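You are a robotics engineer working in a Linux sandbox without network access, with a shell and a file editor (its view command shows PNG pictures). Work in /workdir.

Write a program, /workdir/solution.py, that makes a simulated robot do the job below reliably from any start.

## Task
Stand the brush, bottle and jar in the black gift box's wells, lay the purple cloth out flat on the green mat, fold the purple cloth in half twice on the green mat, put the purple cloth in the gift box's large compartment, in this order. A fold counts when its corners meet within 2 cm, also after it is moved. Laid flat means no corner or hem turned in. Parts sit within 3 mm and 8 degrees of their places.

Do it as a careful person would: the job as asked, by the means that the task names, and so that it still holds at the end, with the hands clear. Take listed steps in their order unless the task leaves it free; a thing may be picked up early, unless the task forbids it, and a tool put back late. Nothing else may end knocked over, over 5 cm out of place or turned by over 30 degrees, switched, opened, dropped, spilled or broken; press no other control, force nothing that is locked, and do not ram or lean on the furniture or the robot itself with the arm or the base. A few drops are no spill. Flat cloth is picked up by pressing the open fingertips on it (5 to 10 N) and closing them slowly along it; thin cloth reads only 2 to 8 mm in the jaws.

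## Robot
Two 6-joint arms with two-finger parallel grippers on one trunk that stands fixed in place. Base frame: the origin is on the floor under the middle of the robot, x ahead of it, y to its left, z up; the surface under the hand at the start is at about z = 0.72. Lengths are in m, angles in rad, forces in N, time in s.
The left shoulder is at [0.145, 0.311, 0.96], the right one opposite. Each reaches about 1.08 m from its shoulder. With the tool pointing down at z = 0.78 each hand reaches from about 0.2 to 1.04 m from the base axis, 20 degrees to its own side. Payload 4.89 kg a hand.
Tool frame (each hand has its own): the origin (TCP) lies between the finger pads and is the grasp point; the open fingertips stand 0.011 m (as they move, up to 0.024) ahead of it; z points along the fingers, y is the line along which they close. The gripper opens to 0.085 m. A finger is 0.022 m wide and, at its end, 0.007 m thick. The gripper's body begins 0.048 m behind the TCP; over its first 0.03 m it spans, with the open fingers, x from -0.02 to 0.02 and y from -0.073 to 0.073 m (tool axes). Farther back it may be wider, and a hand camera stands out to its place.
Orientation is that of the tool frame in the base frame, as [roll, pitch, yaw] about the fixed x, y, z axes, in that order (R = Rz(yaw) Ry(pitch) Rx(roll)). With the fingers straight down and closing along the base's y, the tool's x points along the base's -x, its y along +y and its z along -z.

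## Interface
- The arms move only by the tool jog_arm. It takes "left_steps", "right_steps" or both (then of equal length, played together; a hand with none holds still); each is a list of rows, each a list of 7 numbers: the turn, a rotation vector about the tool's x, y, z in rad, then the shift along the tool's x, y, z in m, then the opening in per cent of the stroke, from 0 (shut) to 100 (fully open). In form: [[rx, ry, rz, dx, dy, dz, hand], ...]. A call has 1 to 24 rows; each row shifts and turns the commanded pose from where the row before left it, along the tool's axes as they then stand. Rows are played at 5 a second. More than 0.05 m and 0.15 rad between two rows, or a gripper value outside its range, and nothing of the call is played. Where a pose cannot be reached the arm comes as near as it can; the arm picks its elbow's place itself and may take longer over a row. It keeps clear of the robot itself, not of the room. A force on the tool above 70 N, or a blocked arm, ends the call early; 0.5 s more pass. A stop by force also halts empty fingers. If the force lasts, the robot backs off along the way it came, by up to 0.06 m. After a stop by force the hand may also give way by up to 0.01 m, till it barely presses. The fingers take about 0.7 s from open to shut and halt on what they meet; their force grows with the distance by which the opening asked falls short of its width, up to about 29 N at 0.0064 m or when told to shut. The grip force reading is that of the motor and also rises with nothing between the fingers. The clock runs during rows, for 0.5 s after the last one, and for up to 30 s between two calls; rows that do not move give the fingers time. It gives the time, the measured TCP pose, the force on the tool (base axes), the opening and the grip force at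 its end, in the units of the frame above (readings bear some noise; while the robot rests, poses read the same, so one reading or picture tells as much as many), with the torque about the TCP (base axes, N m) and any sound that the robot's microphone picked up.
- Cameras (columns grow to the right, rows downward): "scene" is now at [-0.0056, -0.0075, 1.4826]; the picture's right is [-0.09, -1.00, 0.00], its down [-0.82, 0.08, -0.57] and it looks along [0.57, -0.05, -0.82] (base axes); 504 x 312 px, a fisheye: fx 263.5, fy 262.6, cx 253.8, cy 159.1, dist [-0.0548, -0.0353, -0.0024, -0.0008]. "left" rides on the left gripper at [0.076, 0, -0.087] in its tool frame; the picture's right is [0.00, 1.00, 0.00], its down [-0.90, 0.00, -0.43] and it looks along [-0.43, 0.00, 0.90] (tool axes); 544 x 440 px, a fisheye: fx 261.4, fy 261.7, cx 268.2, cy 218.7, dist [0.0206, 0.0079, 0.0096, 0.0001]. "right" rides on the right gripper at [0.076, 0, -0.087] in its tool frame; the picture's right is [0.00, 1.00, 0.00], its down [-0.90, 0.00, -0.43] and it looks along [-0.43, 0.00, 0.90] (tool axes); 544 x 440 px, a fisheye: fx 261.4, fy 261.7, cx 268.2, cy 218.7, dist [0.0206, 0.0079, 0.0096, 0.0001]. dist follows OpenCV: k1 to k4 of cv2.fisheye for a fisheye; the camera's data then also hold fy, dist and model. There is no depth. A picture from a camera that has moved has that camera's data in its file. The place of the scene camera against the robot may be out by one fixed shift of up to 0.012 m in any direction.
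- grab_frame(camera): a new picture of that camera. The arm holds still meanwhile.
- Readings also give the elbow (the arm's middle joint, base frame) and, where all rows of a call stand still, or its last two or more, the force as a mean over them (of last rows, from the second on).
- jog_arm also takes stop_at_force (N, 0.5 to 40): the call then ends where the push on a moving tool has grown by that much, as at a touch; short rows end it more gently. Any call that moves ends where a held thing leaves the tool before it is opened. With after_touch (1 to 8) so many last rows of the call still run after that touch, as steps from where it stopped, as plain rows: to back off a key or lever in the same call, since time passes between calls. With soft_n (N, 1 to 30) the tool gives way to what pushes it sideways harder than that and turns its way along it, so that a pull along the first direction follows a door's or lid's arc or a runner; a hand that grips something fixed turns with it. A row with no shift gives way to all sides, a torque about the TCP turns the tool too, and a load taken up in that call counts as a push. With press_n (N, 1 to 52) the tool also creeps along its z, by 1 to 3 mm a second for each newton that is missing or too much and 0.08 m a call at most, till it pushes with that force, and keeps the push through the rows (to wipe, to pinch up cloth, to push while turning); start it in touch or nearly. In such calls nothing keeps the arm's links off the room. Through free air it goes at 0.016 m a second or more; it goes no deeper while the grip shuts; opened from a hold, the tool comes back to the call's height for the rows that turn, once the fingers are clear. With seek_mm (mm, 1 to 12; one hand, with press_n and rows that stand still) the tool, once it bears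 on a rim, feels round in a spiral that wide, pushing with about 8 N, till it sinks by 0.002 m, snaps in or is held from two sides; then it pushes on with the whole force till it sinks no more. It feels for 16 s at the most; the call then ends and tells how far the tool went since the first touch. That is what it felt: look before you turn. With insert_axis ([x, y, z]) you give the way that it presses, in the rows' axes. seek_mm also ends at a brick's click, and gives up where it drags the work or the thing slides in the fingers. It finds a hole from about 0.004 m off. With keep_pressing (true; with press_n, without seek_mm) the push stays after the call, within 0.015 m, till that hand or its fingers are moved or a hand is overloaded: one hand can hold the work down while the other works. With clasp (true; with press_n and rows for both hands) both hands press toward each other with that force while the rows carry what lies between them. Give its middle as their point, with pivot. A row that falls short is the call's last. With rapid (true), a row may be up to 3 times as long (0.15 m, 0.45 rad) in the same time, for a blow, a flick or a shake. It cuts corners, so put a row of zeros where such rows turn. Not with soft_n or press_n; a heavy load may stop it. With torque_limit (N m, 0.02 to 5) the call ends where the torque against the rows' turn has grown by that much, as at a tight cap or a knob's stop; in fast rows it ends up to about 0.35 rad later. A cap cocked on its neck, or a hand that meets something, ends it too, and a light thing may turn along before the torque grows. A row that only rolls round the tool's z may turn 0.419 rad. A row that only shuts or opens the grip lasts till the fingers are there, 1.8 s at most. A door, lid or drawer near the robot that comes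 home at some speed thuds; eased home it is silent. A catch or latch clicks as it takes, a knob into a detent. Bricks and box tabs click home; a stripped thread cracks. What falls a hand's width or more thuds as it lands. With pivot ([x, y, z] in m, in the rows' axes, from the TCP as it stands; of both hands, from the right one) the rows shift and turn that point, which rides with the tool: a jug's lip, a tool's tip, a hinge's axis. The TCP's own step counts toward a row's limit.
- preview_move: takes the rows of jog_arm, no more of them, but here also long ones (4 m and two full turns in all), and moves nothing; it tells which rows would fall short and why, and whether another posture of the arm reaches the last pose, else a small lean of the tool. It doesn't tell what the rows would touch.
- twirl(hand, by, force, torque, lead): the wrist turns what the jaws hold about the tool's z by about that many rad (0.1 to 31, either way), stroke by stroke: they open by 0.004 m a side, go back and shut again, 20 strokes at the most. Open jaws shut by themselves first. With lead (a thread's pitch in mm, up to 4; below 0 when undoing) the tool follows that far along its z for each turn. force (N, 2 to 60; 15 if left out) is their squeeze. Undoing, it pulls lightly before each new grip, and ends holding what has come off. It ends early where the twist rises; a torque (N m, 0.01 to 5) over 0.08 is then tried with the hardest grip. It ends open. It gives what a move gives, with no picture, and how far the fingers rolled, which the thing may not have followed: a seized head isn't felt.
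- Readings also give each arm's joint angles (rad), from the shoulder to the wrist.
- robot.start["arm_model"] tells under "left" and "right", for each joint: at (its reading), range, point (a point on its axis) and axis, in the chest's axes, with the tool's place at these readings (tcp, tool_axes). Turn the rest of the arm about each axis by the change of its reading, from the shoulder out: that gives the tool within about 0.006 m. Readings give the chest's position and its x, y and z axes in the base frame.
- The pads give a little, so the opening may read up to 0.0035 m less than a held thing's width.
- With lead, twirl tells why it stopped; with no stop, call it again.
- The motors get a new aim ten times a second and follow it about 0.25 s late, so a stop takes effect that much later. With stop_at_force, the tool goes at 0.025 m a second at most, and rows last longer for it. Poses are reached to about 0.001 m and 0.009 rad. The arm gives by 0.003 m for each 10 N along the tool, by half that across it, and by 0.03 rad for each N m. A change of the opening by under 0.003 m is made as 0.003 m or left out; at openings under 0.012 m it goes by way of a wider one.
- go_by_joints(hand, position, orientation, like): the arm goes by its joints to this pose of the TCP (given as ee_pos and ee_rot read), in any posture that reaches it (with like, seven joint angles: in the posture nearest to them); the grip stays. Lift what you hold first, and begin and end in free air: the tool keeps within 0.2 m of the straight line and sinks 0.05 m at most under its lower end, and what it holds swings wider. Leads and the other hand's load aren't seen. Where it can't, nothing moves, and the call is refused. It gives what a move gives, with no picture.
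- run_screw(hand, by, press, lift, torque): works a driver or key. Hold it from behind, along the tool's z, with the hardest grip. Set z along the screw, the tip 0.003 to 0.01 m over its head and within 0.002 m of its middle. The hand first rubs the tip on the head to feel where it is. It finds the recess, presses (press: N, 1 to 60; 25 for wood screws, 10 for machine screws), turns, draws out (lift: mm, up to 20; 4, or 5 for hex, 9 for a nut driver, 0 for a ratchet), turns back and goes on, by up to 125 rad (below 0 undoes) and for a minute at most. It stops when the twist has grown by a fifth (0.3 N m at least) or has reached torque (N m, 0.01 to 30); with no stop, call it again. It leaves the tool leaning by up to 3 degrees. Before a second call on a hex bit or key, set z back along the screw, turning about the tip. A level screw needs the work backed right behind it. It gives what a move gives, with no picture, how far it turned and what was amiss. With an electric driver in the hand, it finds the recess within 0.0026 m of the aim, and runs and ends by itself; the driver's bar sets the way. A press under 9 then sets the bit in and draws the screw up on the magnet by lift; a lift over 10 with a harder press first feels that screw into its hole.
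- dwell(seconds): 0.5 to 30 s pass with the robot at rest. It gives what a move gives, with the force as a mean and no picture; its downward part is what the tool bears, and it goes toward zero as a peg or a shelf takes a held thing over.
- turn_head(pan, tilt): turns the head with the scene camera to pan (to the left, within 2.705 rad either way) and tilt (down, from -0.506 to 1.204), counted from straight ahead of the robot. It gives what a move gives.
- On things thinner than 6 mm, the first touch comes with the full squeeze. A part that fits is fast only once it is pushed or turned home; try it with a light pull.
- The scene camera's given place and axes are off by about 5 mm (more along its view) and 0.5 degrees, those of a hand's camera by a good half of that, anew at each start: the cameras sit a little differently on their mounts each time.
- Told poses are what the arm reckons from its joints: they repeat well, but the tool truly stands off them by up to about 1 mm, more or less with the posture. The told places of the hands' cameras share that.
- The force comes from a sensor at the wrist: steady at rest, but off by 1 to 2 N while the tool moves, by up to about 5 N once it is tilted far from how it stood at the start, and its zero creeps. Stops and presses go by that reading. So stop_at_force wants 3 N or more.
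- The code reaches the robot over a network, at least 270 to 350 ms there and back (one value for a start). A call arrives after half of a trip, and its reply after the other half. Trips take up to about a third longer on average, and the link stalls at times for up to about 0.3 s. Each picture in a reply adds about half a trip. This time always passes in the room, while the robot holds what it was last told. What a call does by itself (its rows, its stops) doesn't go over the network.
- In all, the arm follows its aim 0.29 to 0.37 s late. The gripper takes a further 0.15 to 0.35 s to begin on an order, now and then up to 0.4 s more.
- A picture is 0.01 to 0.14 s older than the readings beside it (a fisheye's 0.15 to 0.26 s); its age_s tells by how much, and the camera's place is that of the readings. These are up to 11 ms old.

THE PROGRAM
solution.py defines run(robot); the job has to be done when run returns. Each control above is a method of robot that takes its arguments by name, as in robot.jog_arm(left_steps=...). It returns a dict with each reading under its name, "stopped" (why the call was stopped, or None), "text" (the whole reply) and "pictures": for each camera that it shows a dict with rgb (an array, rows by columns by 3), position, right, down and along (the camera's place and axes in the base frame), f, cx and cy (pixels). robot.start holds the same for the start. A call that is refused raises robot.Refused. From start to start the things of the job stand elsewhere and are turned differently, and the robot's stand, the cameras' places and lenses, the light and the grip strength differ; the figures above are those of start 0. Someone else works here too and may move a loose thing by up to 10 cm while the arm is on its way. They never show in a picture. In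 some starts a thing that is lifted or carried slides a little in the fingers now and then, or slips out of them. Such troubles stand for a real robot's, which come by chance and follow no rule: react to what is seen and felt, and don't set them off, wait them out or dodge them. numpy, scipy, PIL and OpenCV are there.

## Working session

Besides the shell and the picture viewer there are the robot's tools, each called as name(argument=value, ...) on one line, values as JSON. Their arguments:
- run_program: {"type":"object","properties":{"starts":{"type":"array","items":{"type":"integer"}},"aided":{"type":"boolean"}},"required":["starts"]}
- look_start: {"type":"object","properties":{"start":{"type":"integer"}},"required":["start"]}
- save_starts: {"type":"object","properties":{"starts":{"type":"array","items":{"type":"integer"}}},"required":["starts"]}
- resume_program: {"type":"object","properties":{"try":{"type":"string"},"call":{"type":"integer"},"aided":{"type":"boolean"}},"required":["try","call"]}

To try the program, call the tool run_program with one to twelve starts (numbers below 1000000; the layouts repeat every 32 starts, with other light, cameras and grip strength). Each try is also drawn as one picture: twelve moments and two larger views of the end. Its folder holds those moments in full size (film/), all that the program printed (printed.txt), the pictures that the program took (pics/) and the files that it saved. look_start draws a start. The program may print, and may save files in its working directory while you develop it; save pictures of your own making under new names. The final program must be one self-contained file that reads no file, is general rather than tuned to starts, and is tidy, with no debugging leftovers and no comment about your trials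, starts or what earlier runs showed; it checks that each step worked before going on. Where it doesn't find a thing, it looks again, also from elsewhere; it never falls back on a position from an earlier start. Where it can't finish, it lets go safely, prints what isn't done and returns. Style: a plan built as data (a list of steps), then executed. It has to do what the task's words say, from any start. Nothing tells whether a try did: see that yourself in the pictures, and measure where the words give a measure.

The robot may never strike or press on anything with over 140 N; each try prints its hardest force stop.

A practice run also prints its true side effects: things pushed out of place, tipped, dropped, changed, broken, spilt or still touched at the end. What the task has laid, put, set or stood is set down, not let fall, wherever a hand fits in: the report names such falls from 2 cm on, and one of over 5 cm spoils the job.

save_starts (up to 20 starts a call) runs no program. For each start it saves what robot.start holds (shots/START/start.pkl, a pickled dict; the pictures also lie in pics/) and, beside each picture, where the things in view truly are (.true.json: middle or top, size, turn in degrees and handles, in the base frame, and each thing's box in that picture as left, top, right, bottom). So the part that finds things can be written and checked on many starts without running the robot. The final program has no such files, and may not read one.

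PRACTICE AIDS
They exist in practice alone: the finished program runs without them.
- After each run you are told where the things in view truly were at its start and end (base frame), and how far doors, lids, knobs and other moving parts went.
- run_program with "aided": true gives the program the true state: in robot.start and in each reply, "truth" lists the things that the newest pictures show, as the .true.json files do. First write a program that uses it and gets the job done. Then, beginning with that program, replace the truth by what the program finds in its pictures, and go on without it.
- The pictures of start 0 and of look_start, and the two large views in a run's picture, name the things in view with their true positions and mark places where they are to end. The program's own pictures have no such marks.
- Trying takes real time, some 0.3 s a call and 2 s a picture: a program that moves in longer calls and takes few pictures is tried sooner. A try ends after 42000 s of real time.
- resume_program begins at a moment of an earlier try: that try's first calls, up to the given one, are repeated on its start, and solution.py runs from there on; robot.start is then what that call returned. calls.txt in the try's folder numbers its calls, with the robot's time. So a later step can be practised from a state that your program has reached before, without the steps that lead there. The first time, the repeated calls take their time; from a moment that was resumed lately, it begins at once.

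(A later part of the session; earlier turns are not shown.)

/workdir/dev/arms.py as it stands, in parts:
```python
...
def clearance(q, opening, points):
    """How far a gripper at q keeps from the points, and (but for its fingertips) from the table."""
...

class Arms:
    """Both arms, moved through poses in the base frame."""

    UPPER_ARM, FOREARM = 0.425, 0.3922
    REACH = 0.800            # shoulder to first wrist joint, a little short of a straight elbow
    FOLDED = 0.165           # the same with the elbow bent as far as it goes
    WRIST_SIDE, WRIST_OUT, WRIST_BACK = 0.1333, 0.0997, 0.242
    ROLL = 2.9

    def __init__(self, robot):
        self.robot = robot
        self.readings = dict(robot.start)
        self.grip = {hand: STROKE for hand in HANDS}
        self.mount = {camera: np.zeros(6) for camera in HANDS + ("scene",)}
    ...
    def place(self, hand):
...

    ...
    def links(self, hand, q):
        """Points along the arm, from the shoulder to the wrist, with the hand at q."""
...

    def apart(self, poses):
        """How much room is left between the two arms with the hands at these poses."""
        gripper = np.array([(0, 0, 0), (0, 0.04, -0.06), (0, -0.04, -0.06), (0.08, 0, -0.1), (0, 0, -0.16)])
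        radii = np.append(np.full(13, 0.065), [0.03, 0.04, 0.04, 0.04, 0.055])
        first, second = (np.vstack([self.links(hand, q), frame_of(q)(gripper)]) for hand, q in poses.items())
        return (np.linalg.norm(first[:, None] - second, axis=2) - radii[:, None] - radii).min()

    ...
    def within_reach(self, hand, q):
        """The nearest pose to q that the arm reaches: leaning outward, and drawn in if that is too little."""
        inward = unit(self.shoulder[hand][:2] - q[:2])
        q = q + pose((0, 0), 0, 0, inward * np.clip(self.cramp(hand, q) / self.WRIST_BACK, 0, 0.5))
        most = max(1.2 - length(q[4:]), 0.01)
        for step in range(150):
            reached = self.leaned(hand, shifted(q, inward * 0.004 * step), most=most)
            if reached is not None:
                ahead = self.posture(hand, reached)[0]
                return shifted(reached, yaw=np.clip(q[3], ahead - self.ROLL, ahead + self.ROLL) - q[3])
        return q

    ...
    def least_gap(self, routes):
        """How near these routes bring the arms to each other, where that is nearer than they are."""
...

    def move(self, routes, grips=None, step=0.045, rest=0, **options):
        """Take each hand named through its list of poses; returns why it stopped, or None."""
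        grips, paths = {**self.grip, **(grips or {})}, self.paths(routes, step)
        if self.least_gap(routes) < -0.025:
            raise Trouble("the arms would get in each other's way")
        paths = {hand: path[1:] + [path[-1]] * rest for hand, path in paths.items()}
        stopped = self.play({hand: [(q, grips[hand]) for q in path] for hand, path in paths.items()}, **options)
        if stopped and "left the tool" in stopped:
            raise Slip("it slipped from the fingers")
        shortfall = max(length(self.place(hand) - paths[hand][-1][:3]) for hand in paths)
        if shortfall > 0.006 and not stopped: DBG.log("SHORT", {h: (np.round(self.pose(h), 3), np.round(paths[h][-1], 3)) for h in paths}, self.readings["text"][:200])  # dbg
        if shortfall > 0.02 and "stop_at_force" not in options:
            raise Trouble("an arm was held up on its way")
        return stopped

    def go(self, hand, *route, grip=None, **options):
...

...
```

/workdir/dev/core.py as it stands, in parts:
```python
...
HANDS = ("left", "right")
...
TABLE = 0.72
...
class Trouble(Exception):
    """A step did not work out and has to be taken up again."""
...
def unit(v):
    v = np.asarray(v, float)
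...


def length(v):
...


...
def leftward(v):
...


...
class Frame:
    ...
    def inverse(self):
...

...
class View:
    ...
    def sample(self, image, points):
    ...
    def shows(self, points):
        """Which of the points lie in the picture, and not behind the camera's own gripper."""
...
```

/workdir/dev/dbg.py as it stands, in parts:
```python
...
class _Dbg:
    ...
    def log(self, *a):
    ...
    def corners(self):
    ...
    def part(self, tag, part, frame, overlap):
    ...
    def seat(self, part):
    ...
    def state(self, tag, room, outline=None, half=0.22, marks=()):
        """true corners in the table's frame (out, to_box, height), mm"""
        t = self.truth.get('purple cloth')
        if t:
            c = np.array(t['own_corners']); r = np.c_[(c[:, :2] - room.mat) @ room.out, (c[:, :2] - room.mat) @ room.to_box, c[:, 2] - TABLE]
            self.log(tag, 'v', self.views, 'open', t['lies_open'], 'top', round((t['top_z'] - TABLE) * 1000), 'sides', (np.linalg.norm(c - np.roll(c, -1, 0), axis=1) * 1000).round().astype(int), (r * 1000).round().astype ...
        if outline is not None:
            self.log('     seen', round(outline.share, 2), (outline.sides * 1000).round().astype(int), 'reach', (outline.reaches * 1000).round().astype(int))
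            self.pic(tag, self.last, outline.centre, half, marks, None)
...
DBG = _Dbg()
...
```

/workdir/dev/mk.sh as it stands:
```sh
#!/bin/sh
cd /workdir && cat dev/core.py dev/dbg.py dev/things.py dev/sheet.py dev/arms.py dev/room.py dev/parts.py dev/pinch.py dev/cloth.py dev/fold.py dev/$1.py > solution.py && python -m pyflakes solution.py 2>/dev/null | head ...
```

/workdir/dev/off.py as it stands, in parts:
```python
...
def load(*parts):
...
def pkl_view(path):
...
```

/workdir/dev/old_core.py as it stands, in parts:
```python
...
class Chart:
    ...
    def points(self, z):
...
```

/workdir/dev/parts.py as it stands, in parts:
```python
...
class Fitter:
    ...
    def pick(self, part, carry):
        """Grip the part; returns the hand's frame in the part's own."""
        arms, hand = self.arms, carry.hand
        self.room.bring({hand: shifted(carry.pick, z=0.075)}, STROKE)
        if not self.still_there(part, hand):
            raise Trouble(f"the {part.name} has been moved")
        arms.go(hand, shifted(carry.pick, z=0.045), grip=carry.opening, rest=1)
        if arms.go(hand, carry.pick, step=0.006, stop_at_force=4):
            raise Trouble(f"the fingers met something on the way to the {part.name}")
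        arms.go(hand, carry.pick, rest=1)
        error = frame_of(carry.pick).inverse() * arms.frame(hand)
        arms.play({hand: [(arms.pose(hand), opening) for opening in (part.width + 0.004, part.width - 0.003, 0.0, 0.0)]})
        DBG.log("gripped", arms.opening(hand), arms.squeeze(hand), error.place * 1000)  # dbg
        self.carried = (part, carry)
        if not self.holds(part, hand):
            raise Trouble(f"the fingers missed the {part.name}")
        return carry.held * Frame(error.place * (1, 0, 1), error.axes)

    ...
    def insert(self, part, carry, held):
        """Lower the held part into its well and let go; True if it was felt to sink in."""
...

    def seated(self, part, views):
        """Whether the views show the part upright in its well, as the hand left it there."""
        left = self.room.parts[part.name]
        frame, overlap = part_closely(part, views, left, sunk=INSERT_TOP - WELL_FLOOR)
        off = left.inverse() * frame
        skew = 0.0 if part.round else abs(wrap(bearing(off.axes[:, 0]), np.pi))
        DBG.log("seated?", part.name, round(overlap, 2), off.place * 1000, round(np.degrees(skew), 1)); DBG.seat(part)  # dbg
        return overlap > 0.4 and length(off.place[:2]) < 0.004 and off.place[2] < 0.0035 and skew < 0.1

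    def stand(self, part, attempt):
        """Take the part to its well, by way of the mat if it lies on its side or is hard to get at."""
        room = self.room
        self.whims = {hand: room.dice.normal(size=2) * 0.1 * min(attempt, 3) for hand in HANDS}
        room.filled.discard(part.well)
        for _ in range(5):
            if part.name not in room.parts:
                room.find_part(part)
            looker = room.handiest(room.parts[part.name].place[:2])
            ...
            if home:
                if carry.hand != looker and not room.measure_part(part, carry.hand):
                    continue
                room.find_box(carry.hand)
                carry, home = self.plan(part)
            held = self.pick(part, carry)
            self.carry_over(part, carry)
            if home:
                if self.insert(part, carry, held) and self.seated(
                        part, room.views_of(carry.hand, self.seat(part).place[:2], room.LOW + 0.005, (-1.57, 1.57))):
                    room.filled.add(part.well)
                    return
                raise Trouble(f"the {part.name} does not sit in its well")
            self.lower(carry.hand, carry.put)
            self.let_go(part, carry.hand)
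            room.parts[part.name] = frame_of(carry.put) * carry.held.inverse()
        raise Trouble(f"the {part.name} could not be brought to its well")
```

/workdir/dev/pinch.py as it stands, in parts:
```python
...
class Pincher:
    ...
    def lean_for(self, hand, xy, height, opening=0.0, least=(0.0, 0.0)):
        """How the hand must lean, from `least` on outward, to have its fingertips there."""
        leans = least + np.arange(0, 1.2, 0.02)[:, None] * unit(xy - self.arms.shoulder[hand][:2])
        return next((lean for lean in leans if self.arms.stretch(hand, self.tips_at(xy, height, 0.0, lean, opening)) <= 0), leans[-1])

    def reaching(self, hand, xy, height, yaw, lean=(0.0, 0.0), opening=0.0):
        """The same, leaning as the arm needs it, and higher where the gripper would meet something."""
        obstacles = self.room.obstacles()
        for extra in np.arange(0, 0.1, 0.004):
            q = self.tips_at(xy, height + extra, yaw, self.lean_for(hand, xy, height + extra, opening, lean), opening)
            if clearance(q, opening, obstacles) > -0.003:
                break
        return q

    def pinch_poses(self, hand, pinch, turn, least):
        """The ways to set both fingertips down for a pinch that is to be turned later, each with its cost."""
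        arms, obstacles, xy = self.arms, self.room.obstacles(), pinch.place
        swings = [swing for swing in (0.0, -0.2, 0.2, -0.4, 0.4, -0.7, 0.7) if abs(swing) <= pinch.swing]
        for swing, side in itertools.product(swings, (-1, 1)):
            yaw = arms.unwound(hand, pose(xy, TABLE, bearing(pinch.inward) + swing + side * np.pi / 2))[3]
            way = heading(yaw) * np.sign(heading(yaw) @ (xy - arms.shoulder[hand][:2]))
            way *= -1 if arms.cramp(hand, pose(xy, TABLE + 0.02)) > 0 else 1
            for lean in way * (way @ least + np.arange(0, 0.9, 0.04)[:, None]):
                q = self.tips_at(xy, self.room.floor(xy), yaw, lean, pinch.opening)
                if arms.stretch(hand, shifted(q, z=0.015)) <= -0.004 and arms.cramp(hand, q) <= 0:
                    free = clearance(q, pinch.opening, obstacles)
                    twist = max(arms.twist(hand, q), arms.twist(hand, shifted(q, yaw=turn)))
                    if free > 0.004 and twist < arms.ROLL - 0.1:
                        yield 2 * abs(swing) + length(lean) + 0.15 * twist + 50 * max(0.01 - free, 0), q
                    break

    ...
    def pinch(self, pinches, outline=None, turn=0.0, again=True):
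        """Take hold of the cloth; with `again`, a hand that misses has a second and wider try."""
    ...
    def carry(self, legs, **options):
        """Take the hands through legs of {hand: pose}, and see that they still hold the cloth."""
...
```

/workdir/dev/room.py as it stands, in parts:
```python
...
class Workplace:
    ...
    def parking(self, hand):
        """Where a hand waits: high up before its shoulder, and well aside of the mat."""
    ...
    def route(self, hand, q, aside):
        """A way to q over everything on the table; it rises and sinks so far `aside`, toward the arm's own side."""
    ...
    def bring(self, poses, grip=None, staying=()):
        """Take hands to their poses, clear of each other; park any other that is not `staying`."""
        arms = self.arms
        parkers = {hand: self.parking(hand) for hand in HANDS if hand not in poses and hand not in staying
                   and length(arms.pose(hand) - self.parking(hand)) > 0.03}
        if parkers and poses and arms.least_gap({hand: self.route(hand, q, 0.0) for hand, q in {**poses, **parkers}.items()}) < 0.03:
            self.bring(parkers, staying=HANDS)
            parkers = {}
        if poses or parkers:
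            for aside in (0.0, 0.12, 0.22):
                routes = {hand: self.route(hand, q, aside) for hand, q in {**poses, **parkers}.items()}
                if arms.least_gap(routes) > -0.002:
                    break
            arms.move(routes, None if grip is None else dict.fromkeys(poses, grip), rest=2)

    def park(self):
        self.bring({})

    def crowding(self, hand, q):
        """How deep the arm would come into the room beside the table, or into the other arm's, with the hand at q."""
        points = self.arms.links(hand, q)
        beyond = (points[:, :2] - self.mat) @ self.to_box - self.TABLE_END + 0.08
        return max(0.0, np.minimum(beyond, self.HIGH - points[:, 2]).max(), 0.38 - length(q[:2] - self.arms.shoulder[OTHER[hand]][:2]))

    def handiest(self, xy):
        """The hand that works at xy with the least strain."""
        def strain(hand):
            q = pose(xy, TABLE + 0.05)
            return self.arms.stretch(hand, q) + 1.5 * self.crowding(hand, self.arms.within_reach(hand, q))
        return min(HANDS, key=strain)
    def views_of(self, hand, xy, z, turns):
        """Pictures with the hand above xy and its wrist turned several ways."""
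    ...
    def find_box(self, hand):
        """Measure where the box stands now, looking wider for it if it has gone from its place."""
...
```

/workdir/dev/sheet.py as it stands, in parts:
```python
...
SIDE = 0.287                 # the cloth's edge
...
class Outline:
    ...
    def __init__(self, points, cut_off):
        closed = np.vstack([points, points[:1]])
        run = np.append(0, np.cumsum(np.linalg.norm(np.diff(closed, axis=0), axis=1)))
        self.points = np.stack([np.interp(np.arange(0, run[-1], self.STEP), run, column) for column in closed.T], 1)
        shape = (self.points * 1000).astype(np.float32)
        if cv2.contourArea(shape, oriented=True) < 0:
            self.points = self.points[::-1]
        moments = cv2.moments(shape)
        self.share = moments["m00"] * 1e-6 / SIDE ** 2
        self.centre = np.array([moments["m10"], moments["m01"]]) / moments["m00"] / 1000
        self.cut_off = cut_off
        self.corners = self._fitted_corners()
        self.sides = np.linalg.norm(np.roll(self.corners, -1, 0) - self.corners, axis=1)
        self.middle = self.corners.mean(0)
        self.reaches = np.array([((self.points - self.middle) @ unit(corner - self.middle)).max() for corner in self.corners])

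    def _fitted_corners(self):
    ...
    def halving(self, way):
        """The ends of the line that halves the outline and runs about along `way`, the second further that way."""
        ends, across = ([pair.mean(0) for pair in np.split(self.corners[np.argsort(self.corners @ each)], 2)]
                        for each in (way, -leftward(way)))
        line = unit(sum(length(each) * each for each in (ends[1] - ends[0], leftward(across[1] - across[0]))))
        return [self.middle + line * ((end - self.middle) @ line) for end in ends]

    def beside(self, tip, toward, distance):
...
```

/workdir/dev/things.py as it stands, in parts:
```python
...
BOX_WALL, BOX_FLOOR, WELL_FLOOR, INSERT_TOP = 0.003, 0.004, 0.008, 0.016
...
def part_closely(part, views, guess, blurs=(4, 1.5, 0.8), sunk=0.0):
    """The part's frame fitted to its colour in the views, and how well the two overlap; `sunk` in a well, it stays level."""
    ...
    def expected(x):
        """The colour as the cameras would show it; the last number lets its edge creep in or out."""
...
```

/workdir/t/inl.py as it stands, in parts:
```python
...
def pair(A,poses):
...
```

View /workdir/v/a.png

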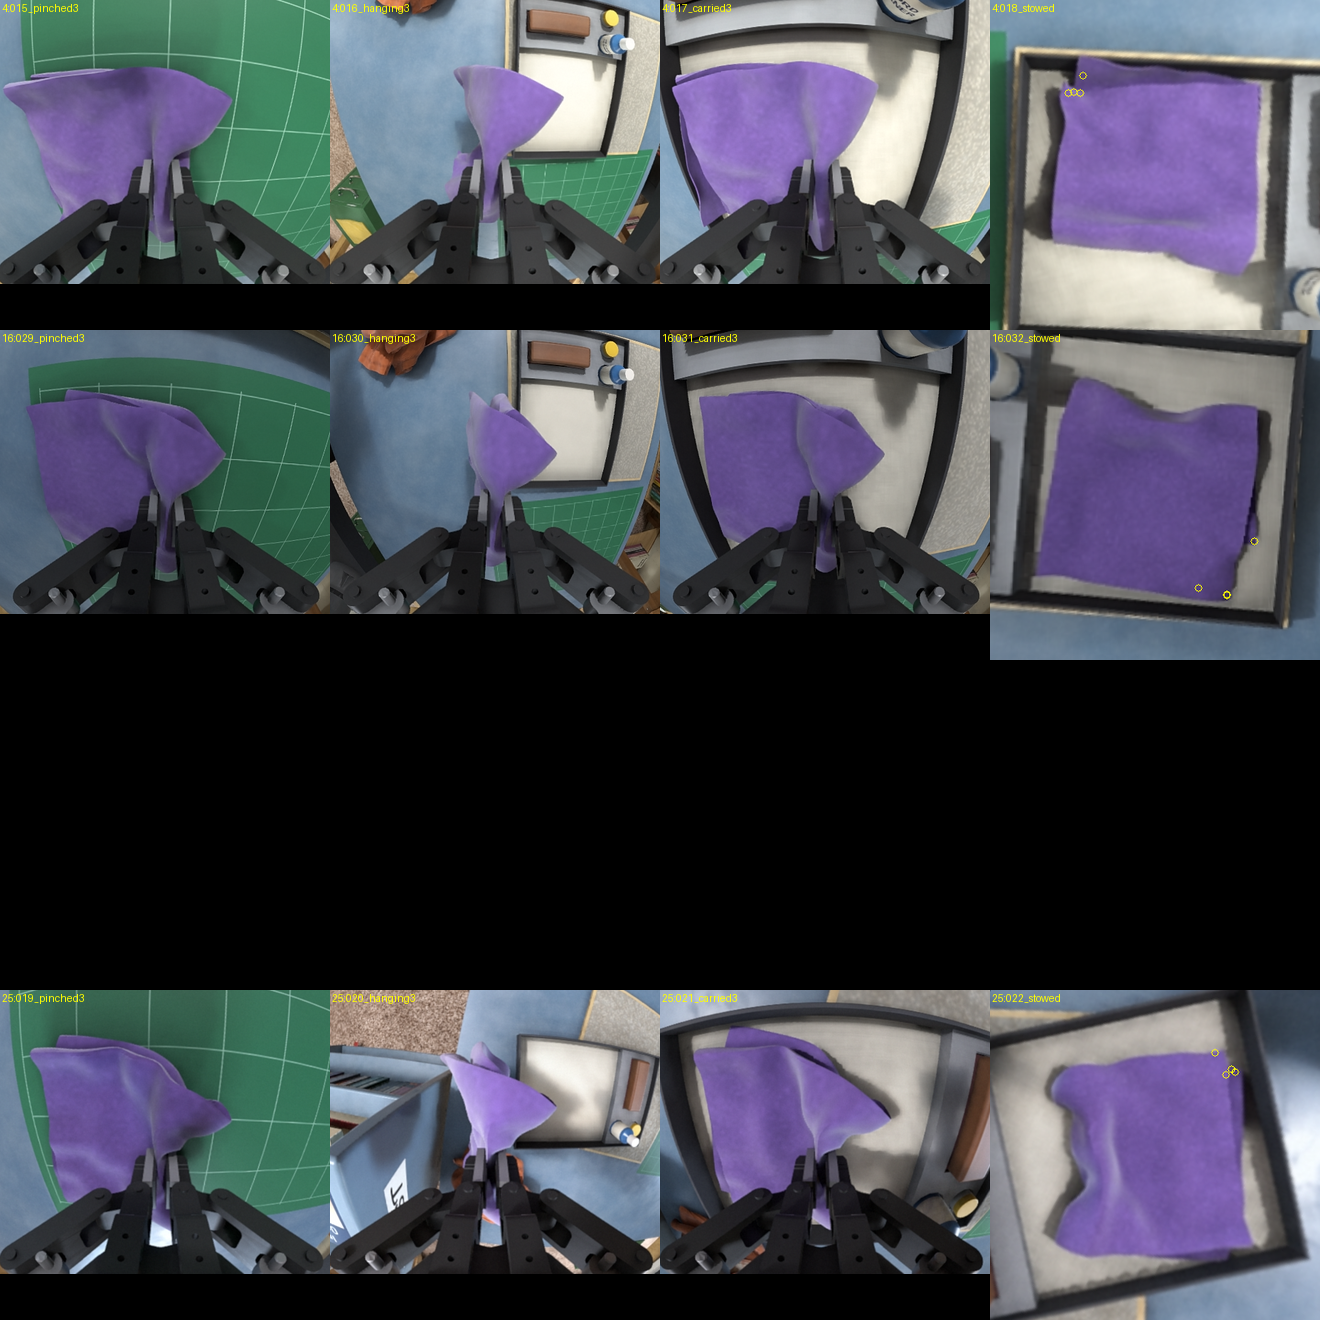

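```bash
cd /workdir; cp -r dev dev018; python - <<'E'
import re
def sub(f,a,b,n=1):
    s=open(f).read(); assert s.count(a)>=1,(f,a); assert n!=1 or s.count(a)==1,(f,a,s.count(a)); open(f,'w').write(s.replace(a,b))
A='dev/arms.py'
sub(A,"FOLDED = 0.165  ","FOLDED = 0.195  ")
sub(A,"most = max(1.2 - length(q[4:]), 0.01)","most = max(np.interp(q[2] - TABLE, (0.1, 0.18), (0.9, 1.2)) - length(q[4:]), 0.01)")
sub(A,'''    def apart(self, poses):''','''    def clear_of(self, hand, q, opening, points):
        """How far the gripper and the arm keep from the points, with the hand at q."""
        free = clearance(q, opening, points)
        if length(q[4:]) > 0.4:
            free = min(free, np.linalg.norm(self.links(hand, q)[7:, None] - points, axis=2).min() - 0.075)
        return free

    def apart(self, poses):''')
R='dev/room.py'
sub(R,'''        if poses or parkers:
            for aside in (0.0, 0.12, 0.22):
                routes = {hand: self.route(hand, q, aside) for hand, q in {**poses, **parkers}.items()}
                if arms.least_gap(routes) > -0.002:
                    break
            arms.move(routes, None if grip is None else dict.fromkeys(poses, grip), rest=2)

    def park(self):
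        self.bring({})
''','''        if poses or parkers:
            options = []
            for aside in (0.0, 0.12, 0.22):
                routes = {hand: self.route(hand, q, aside) for hand, q in {**poses, **parkers}.items()}
                options.append((min(arms.least_gap(routes), 0.025) - 0.04 * aside, routes))
                if options[0][0] > 0.02:
                    break
            arms.move(max(options, key=lambda each: each[0])[1], None if grip is None else dict.fromkeys(poses, grip), rest=2)

    def park(self):
        """Take both hands out of the way; one after the other where they hinder each other."""
        arms = self.arms
        try:
            return self.bring({})
        except Trouble:
            pass
        for aside in (0.22, 0.0, 0.12):
            for hand in sorted(HANDS, key=lambda hand: arms.place(hand)[0]):
                with contextlib.suppress(Trouble):
                    arms.move({hand: self.route(hand, self.parking(hand), aside)})
''')
sub('dev/arms.py','''class Arms:''','''class Stuck(Trouble):
    """An arm cannot go where it was to."""


class Arms:''')
sub(A,'raise Trouble("the arms would','raise Stuck("the arms would')
sub(A,'raise Trouble("an arm was held','raise Stuck("an arm was held')
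sub(R,'''        except Trouble:
            pass
''','''        except Stuck:
            pass
''')
P='dev/parts.py'
sub(P,'''        if arms.go(hand, carry.pick, step=0.006, stop_at_force=4):
            raise Trouble(f"the fingers met something on the way to the {part.name}")
        arms.go(hand, carry.pick, rest=1)
''','''        if not arms.go(hand, carry.pick, step=0.006, stop_at_force=4):
            arms.go(hand, carry.pick, rest=1)
        DBG.log("down", (arms.place(hand) - carry.pick[:3]) * 1000, arms.readings[hand + "_force"])  # dbg
        if arms.place(hand)[2] - carry.pick[2] > 0.004:
            raise Trouble(f"the fingers met something on the way to the {part.name}")
''')
sub(P,'''    def seated(self, part, views):
        """Whether the views show the part upright in its well, as the hand left it there."""
        left = self.room.parts[part.name]
        frame, overlap = part_closely(part, views, left, sunk=INSERT_TOP - WELL_FLOOR)
        off = left.inverse() * frame
''','''    def seen_sunk(self, part, hand, expected):
        """Whether the part is seen where it is expected, sunk in a well."""
        views = self.room.views_of(hand, expected.place[:2], self.room.LOW + 0.005, (-1.57, 1.57))
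        frame, overlap = part_closely(part, views, expected, sunk=INSERT_TOP - WELL_FLOOR)
        off = expected.inverse() * frame
''')
sub(P,'''    def stand(self, part, attempt):''','''    def sits(self, part, hand):
        """Whether the part is seen in its well, with the box measured afresh."""
        room = self.room
        room.filled.add(part.well)
        room.find_box(hand)
        if self.seen_sunk(part, hand, self.seat(part)):
            room.parts[part.name] = self.seat(part)
        else:
            room.filled.discard(part.well)
        return part.well in room.filled

    def stand(self, part, attempt):''')
sub(P,'''                if self.insert(part, carry, held) and self.seated(
                        part, room.views_of(carry.hand, self.seat(part).place[:2], room.LOW + 0.005, (-1.57, 1.57))):
                    room.filled.add(part.well)
                    return
''','''                if self.insert(part, carry, held) and self.seen_sunk(part, carry.hand, room.parts[part.name]) or self.sits(part, carry.hand):
                    room.filled.add(part.well)
                    return
''')
S='dev/sheet.py'
sub(S,'''        self.reaches = np.array([((self.points - self.middle) @ unit(corner - self.middle)).max() for corner in self.corners])
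''','''        self.outward = np.array([unit(corner - self.middle) for corner in self.corners])
        self.points_out = self.points[(self.points @ self.outward.T).argmax(0)]
        self.gaps = ((self.corners - self.points_out) * self.outward).sum(1)
''')
sub(S,'''        """The ends of the line that halves the outline and runs about along `way`, the second further that way."""
        ends, across = ([pair.mean(0) for pair in np.split(self.corners[np.argsort(self.corners @ each)], 2)]
                        for each in (way, -leftward(way)))
        line = unit(sum(length(each) * each for each in (ends[1] - ends[0], leftward(across[1] - across[0]))))
        return [self.middle + line * ((end - self.middle) @ line) for end in ends]
''','''        """The middles of the two sides that `way` crosses, the second further that way."""
        middles = (self.corners + np.roll(self.corners, 1, 0)) / 2
        index = np.argmax([unit(each - self.middle) @ way for each in middles])
        return middles[index - 2], middles[index]

    def flaw(self):
        """By how much the outline falls short of the open cloth's: at a corner, along a hem or by being askew."""
        hems = np.linalg.norm(self.points_out - np.roll(self.points_out, 1, 0), axis=1)
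        diagonals = np.linalg.norm(self.corners[:2] - self.corners[2:], axis=1)
        return max(self.gaps.max(), SIDE - 0.003 - hems.min(), np.ptp(diagonals) / 2 - 0.005)
''')
Q='dev/pinch.py'
sub(Q,"if clearance(q, opening, obstacles) > -0.003:","if self.arms.clear_of(hand, q, opening, obstacles) > -0.003:")
sub(Q,"free = clearance(q, pinch.opening, obstacles)","free = arms.clear_of(hand, q, pinch.opening, obstacles)")
sub(Q,"np.arange(0, 1.2, 0.02)[:, None] * unit(xy","np.arange(0, 0.9 + 2 * min(height, 0.15), 0.02)[:, None] * unit(xy")
sub('dev/dbg.py',"'reach', (outline.reaches * 1000).round().astype(int))","'gaps', (outline.gaps * 1000).round().astype(int), 'flaw', round(outline.flaw() * 1000, 1))")
sub('dev/dbg.py',"'sides', (np.linalg.norm(c - np.roll(c, -1, 0), axis=1) * 1000).round().astype(int), (r","'sides', (np.linalg.norm(c - np.roll(c, -1, 0), axis=1) * 1000).round().astype(int), 'dg', (np.linalg.norm(c[:2] - c[2:], axis=1) * 1000).round().astype(int), (r")
E
cat > t/hem.py <<'E'
import sys,re; sys.path.insert(0,'/workdir/dev')
from off import *
N=load('core','things','sheet'); U=N['unit']; Rot=N['Rotation']
def hem_reach(view, at, lead, inward):
    steps=np.arange(0.09,0.175,0.001); found=[]
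    for side in (1,-1):
        pts=N['at_height'](at+side*lead*steps[None,:,None]+inward*np.arange(0.0,0.045,0.005)[:,None,None],0.724)
        purple=view.sample(N['purpleness'](view),pts)>0; ok=view.shows(pts)[:,25:60].all(1)
        found.append(np.median(0.09+0.001*purple.sum(1)[ok]) if ok.any() else np.nan)
    return np.array(found)
run=sys.argv[1]
for d in sorted(glob.glob(f'/workdir/runs/{run}_start*'),key=lambda r:int(r.split('start')[1])):
    for l in open(d+'/log.txt'):
        k=re.search(r' pinched v (\d+) (\[.*?\])',l)
        if not k: continue
        v=pkl_view(f'{d}/d/v{int(k[1]):03d}.pkl'); r=v.readings
        tip={h:np.array(r[h+'_ee_pos'])+Rot.from_euler('xyz',r[h+'_ee_rot']).as_matrix()[:,2]*0.024 for h in ('left','right')}
        inward=U((tip['right']-tip['left'])[:2]); lead=N['leftward'](inward); c=np.array(v.truth['purple cloth']['own_corners'])-tip['left']
        near=c[np.argsort(c[:,:2]@inward)[:2 if np.linalg.norm(tip['right']-tip['left'])>0.2 else 4]]
        print(d.split('start')[1],k[2],(hem_reach(v,tip['left'][:2],lead,inward)*1000).round(),'true',np.sort((near[:,:2]@lead*1000).round())[::-1],'side',(near[:,:2]@inward*1000).round(), 'cam',round(float((v.place-tip['left'])[:2]@inward),2))
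E
python t/hem.py 018
```

```text
3 [0.0028, 0.0024] [127. 132.] true [ 129. -133.] side [-24. -17.] cam -0.08
3 [0.0044, 0.0024] [133. 131.] true [ 144.  129. -127. -129.] side [114. 122. 129. 134.] cam -0.1
4 [0.0023, 0.0023] [132. 131.] true [ 130. -127.] side [-23. -23.] cam -0.07
4 [0.0039, 0.0031] [124. 126.] true [ 131.  126. -115. -125.] side [-28. -16. -15. -12.] cam -0.09
9 [0.0024, 0.0024] [129. 132.] true [ 133. -129.] side [-22. -19.] cam 0.07
9 [0.0048, 0.0055] [128. 134.] true [ 132.  126. -129. -132.] side [-20. -14. -11.  -8.] cam -0.09
10 [0.0026, 0.0026] [119. 128.] true [ 116. -128.] side [-28. -21.] cam -0.08
10 [0.0058, 0.0045] [119. 124.] true [ 127.  115. -119. -132.] side [102. 107. 122. 124.] cam -0.09
16 [0.0023, 0.0027] [114. 126.] true [ 113. -125.] side [-21. -16.] cam -0.09
16 [0.0109, 0.0039] [125. 134.] true [ 130.  118. -127. -130.] side [107. 122. 125. 131.] cam -0.09
20 [0.0025, 0.0025] [125. 131.] true [ 128. -130.] side [-21. -15.] cam -0.07
20 [0.0037, 0.0112] [122. 125.] true [ 132.  117. -122. -131.] side [ 96. 115. 120. 120.] cam -0.09
23 [0.0029, 0.0029] [ 92. 110.] true [ 118. -116.] side [-28. -16.] cam -0.12
25 [0.0024, 0.0024] [125. 134.] true [ 130. -129.] side [-23. -17.] cam 0.08
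25 [0.0049, 0.0057] [128. 131.] true [ 130.  123. -124. -133.] side [-23. -16. -13. -12.] cam -0.09
31 [0.0024, 0.0024] [116. 139.] true [ 116. -142.] side [-29. -14.] cam 0.08
31 [0.0037, 0.0092] [124. 128.] true [ 147.  117.  -97. -130.] side [-24. -13.  -4.  26.] cam -0.1
```

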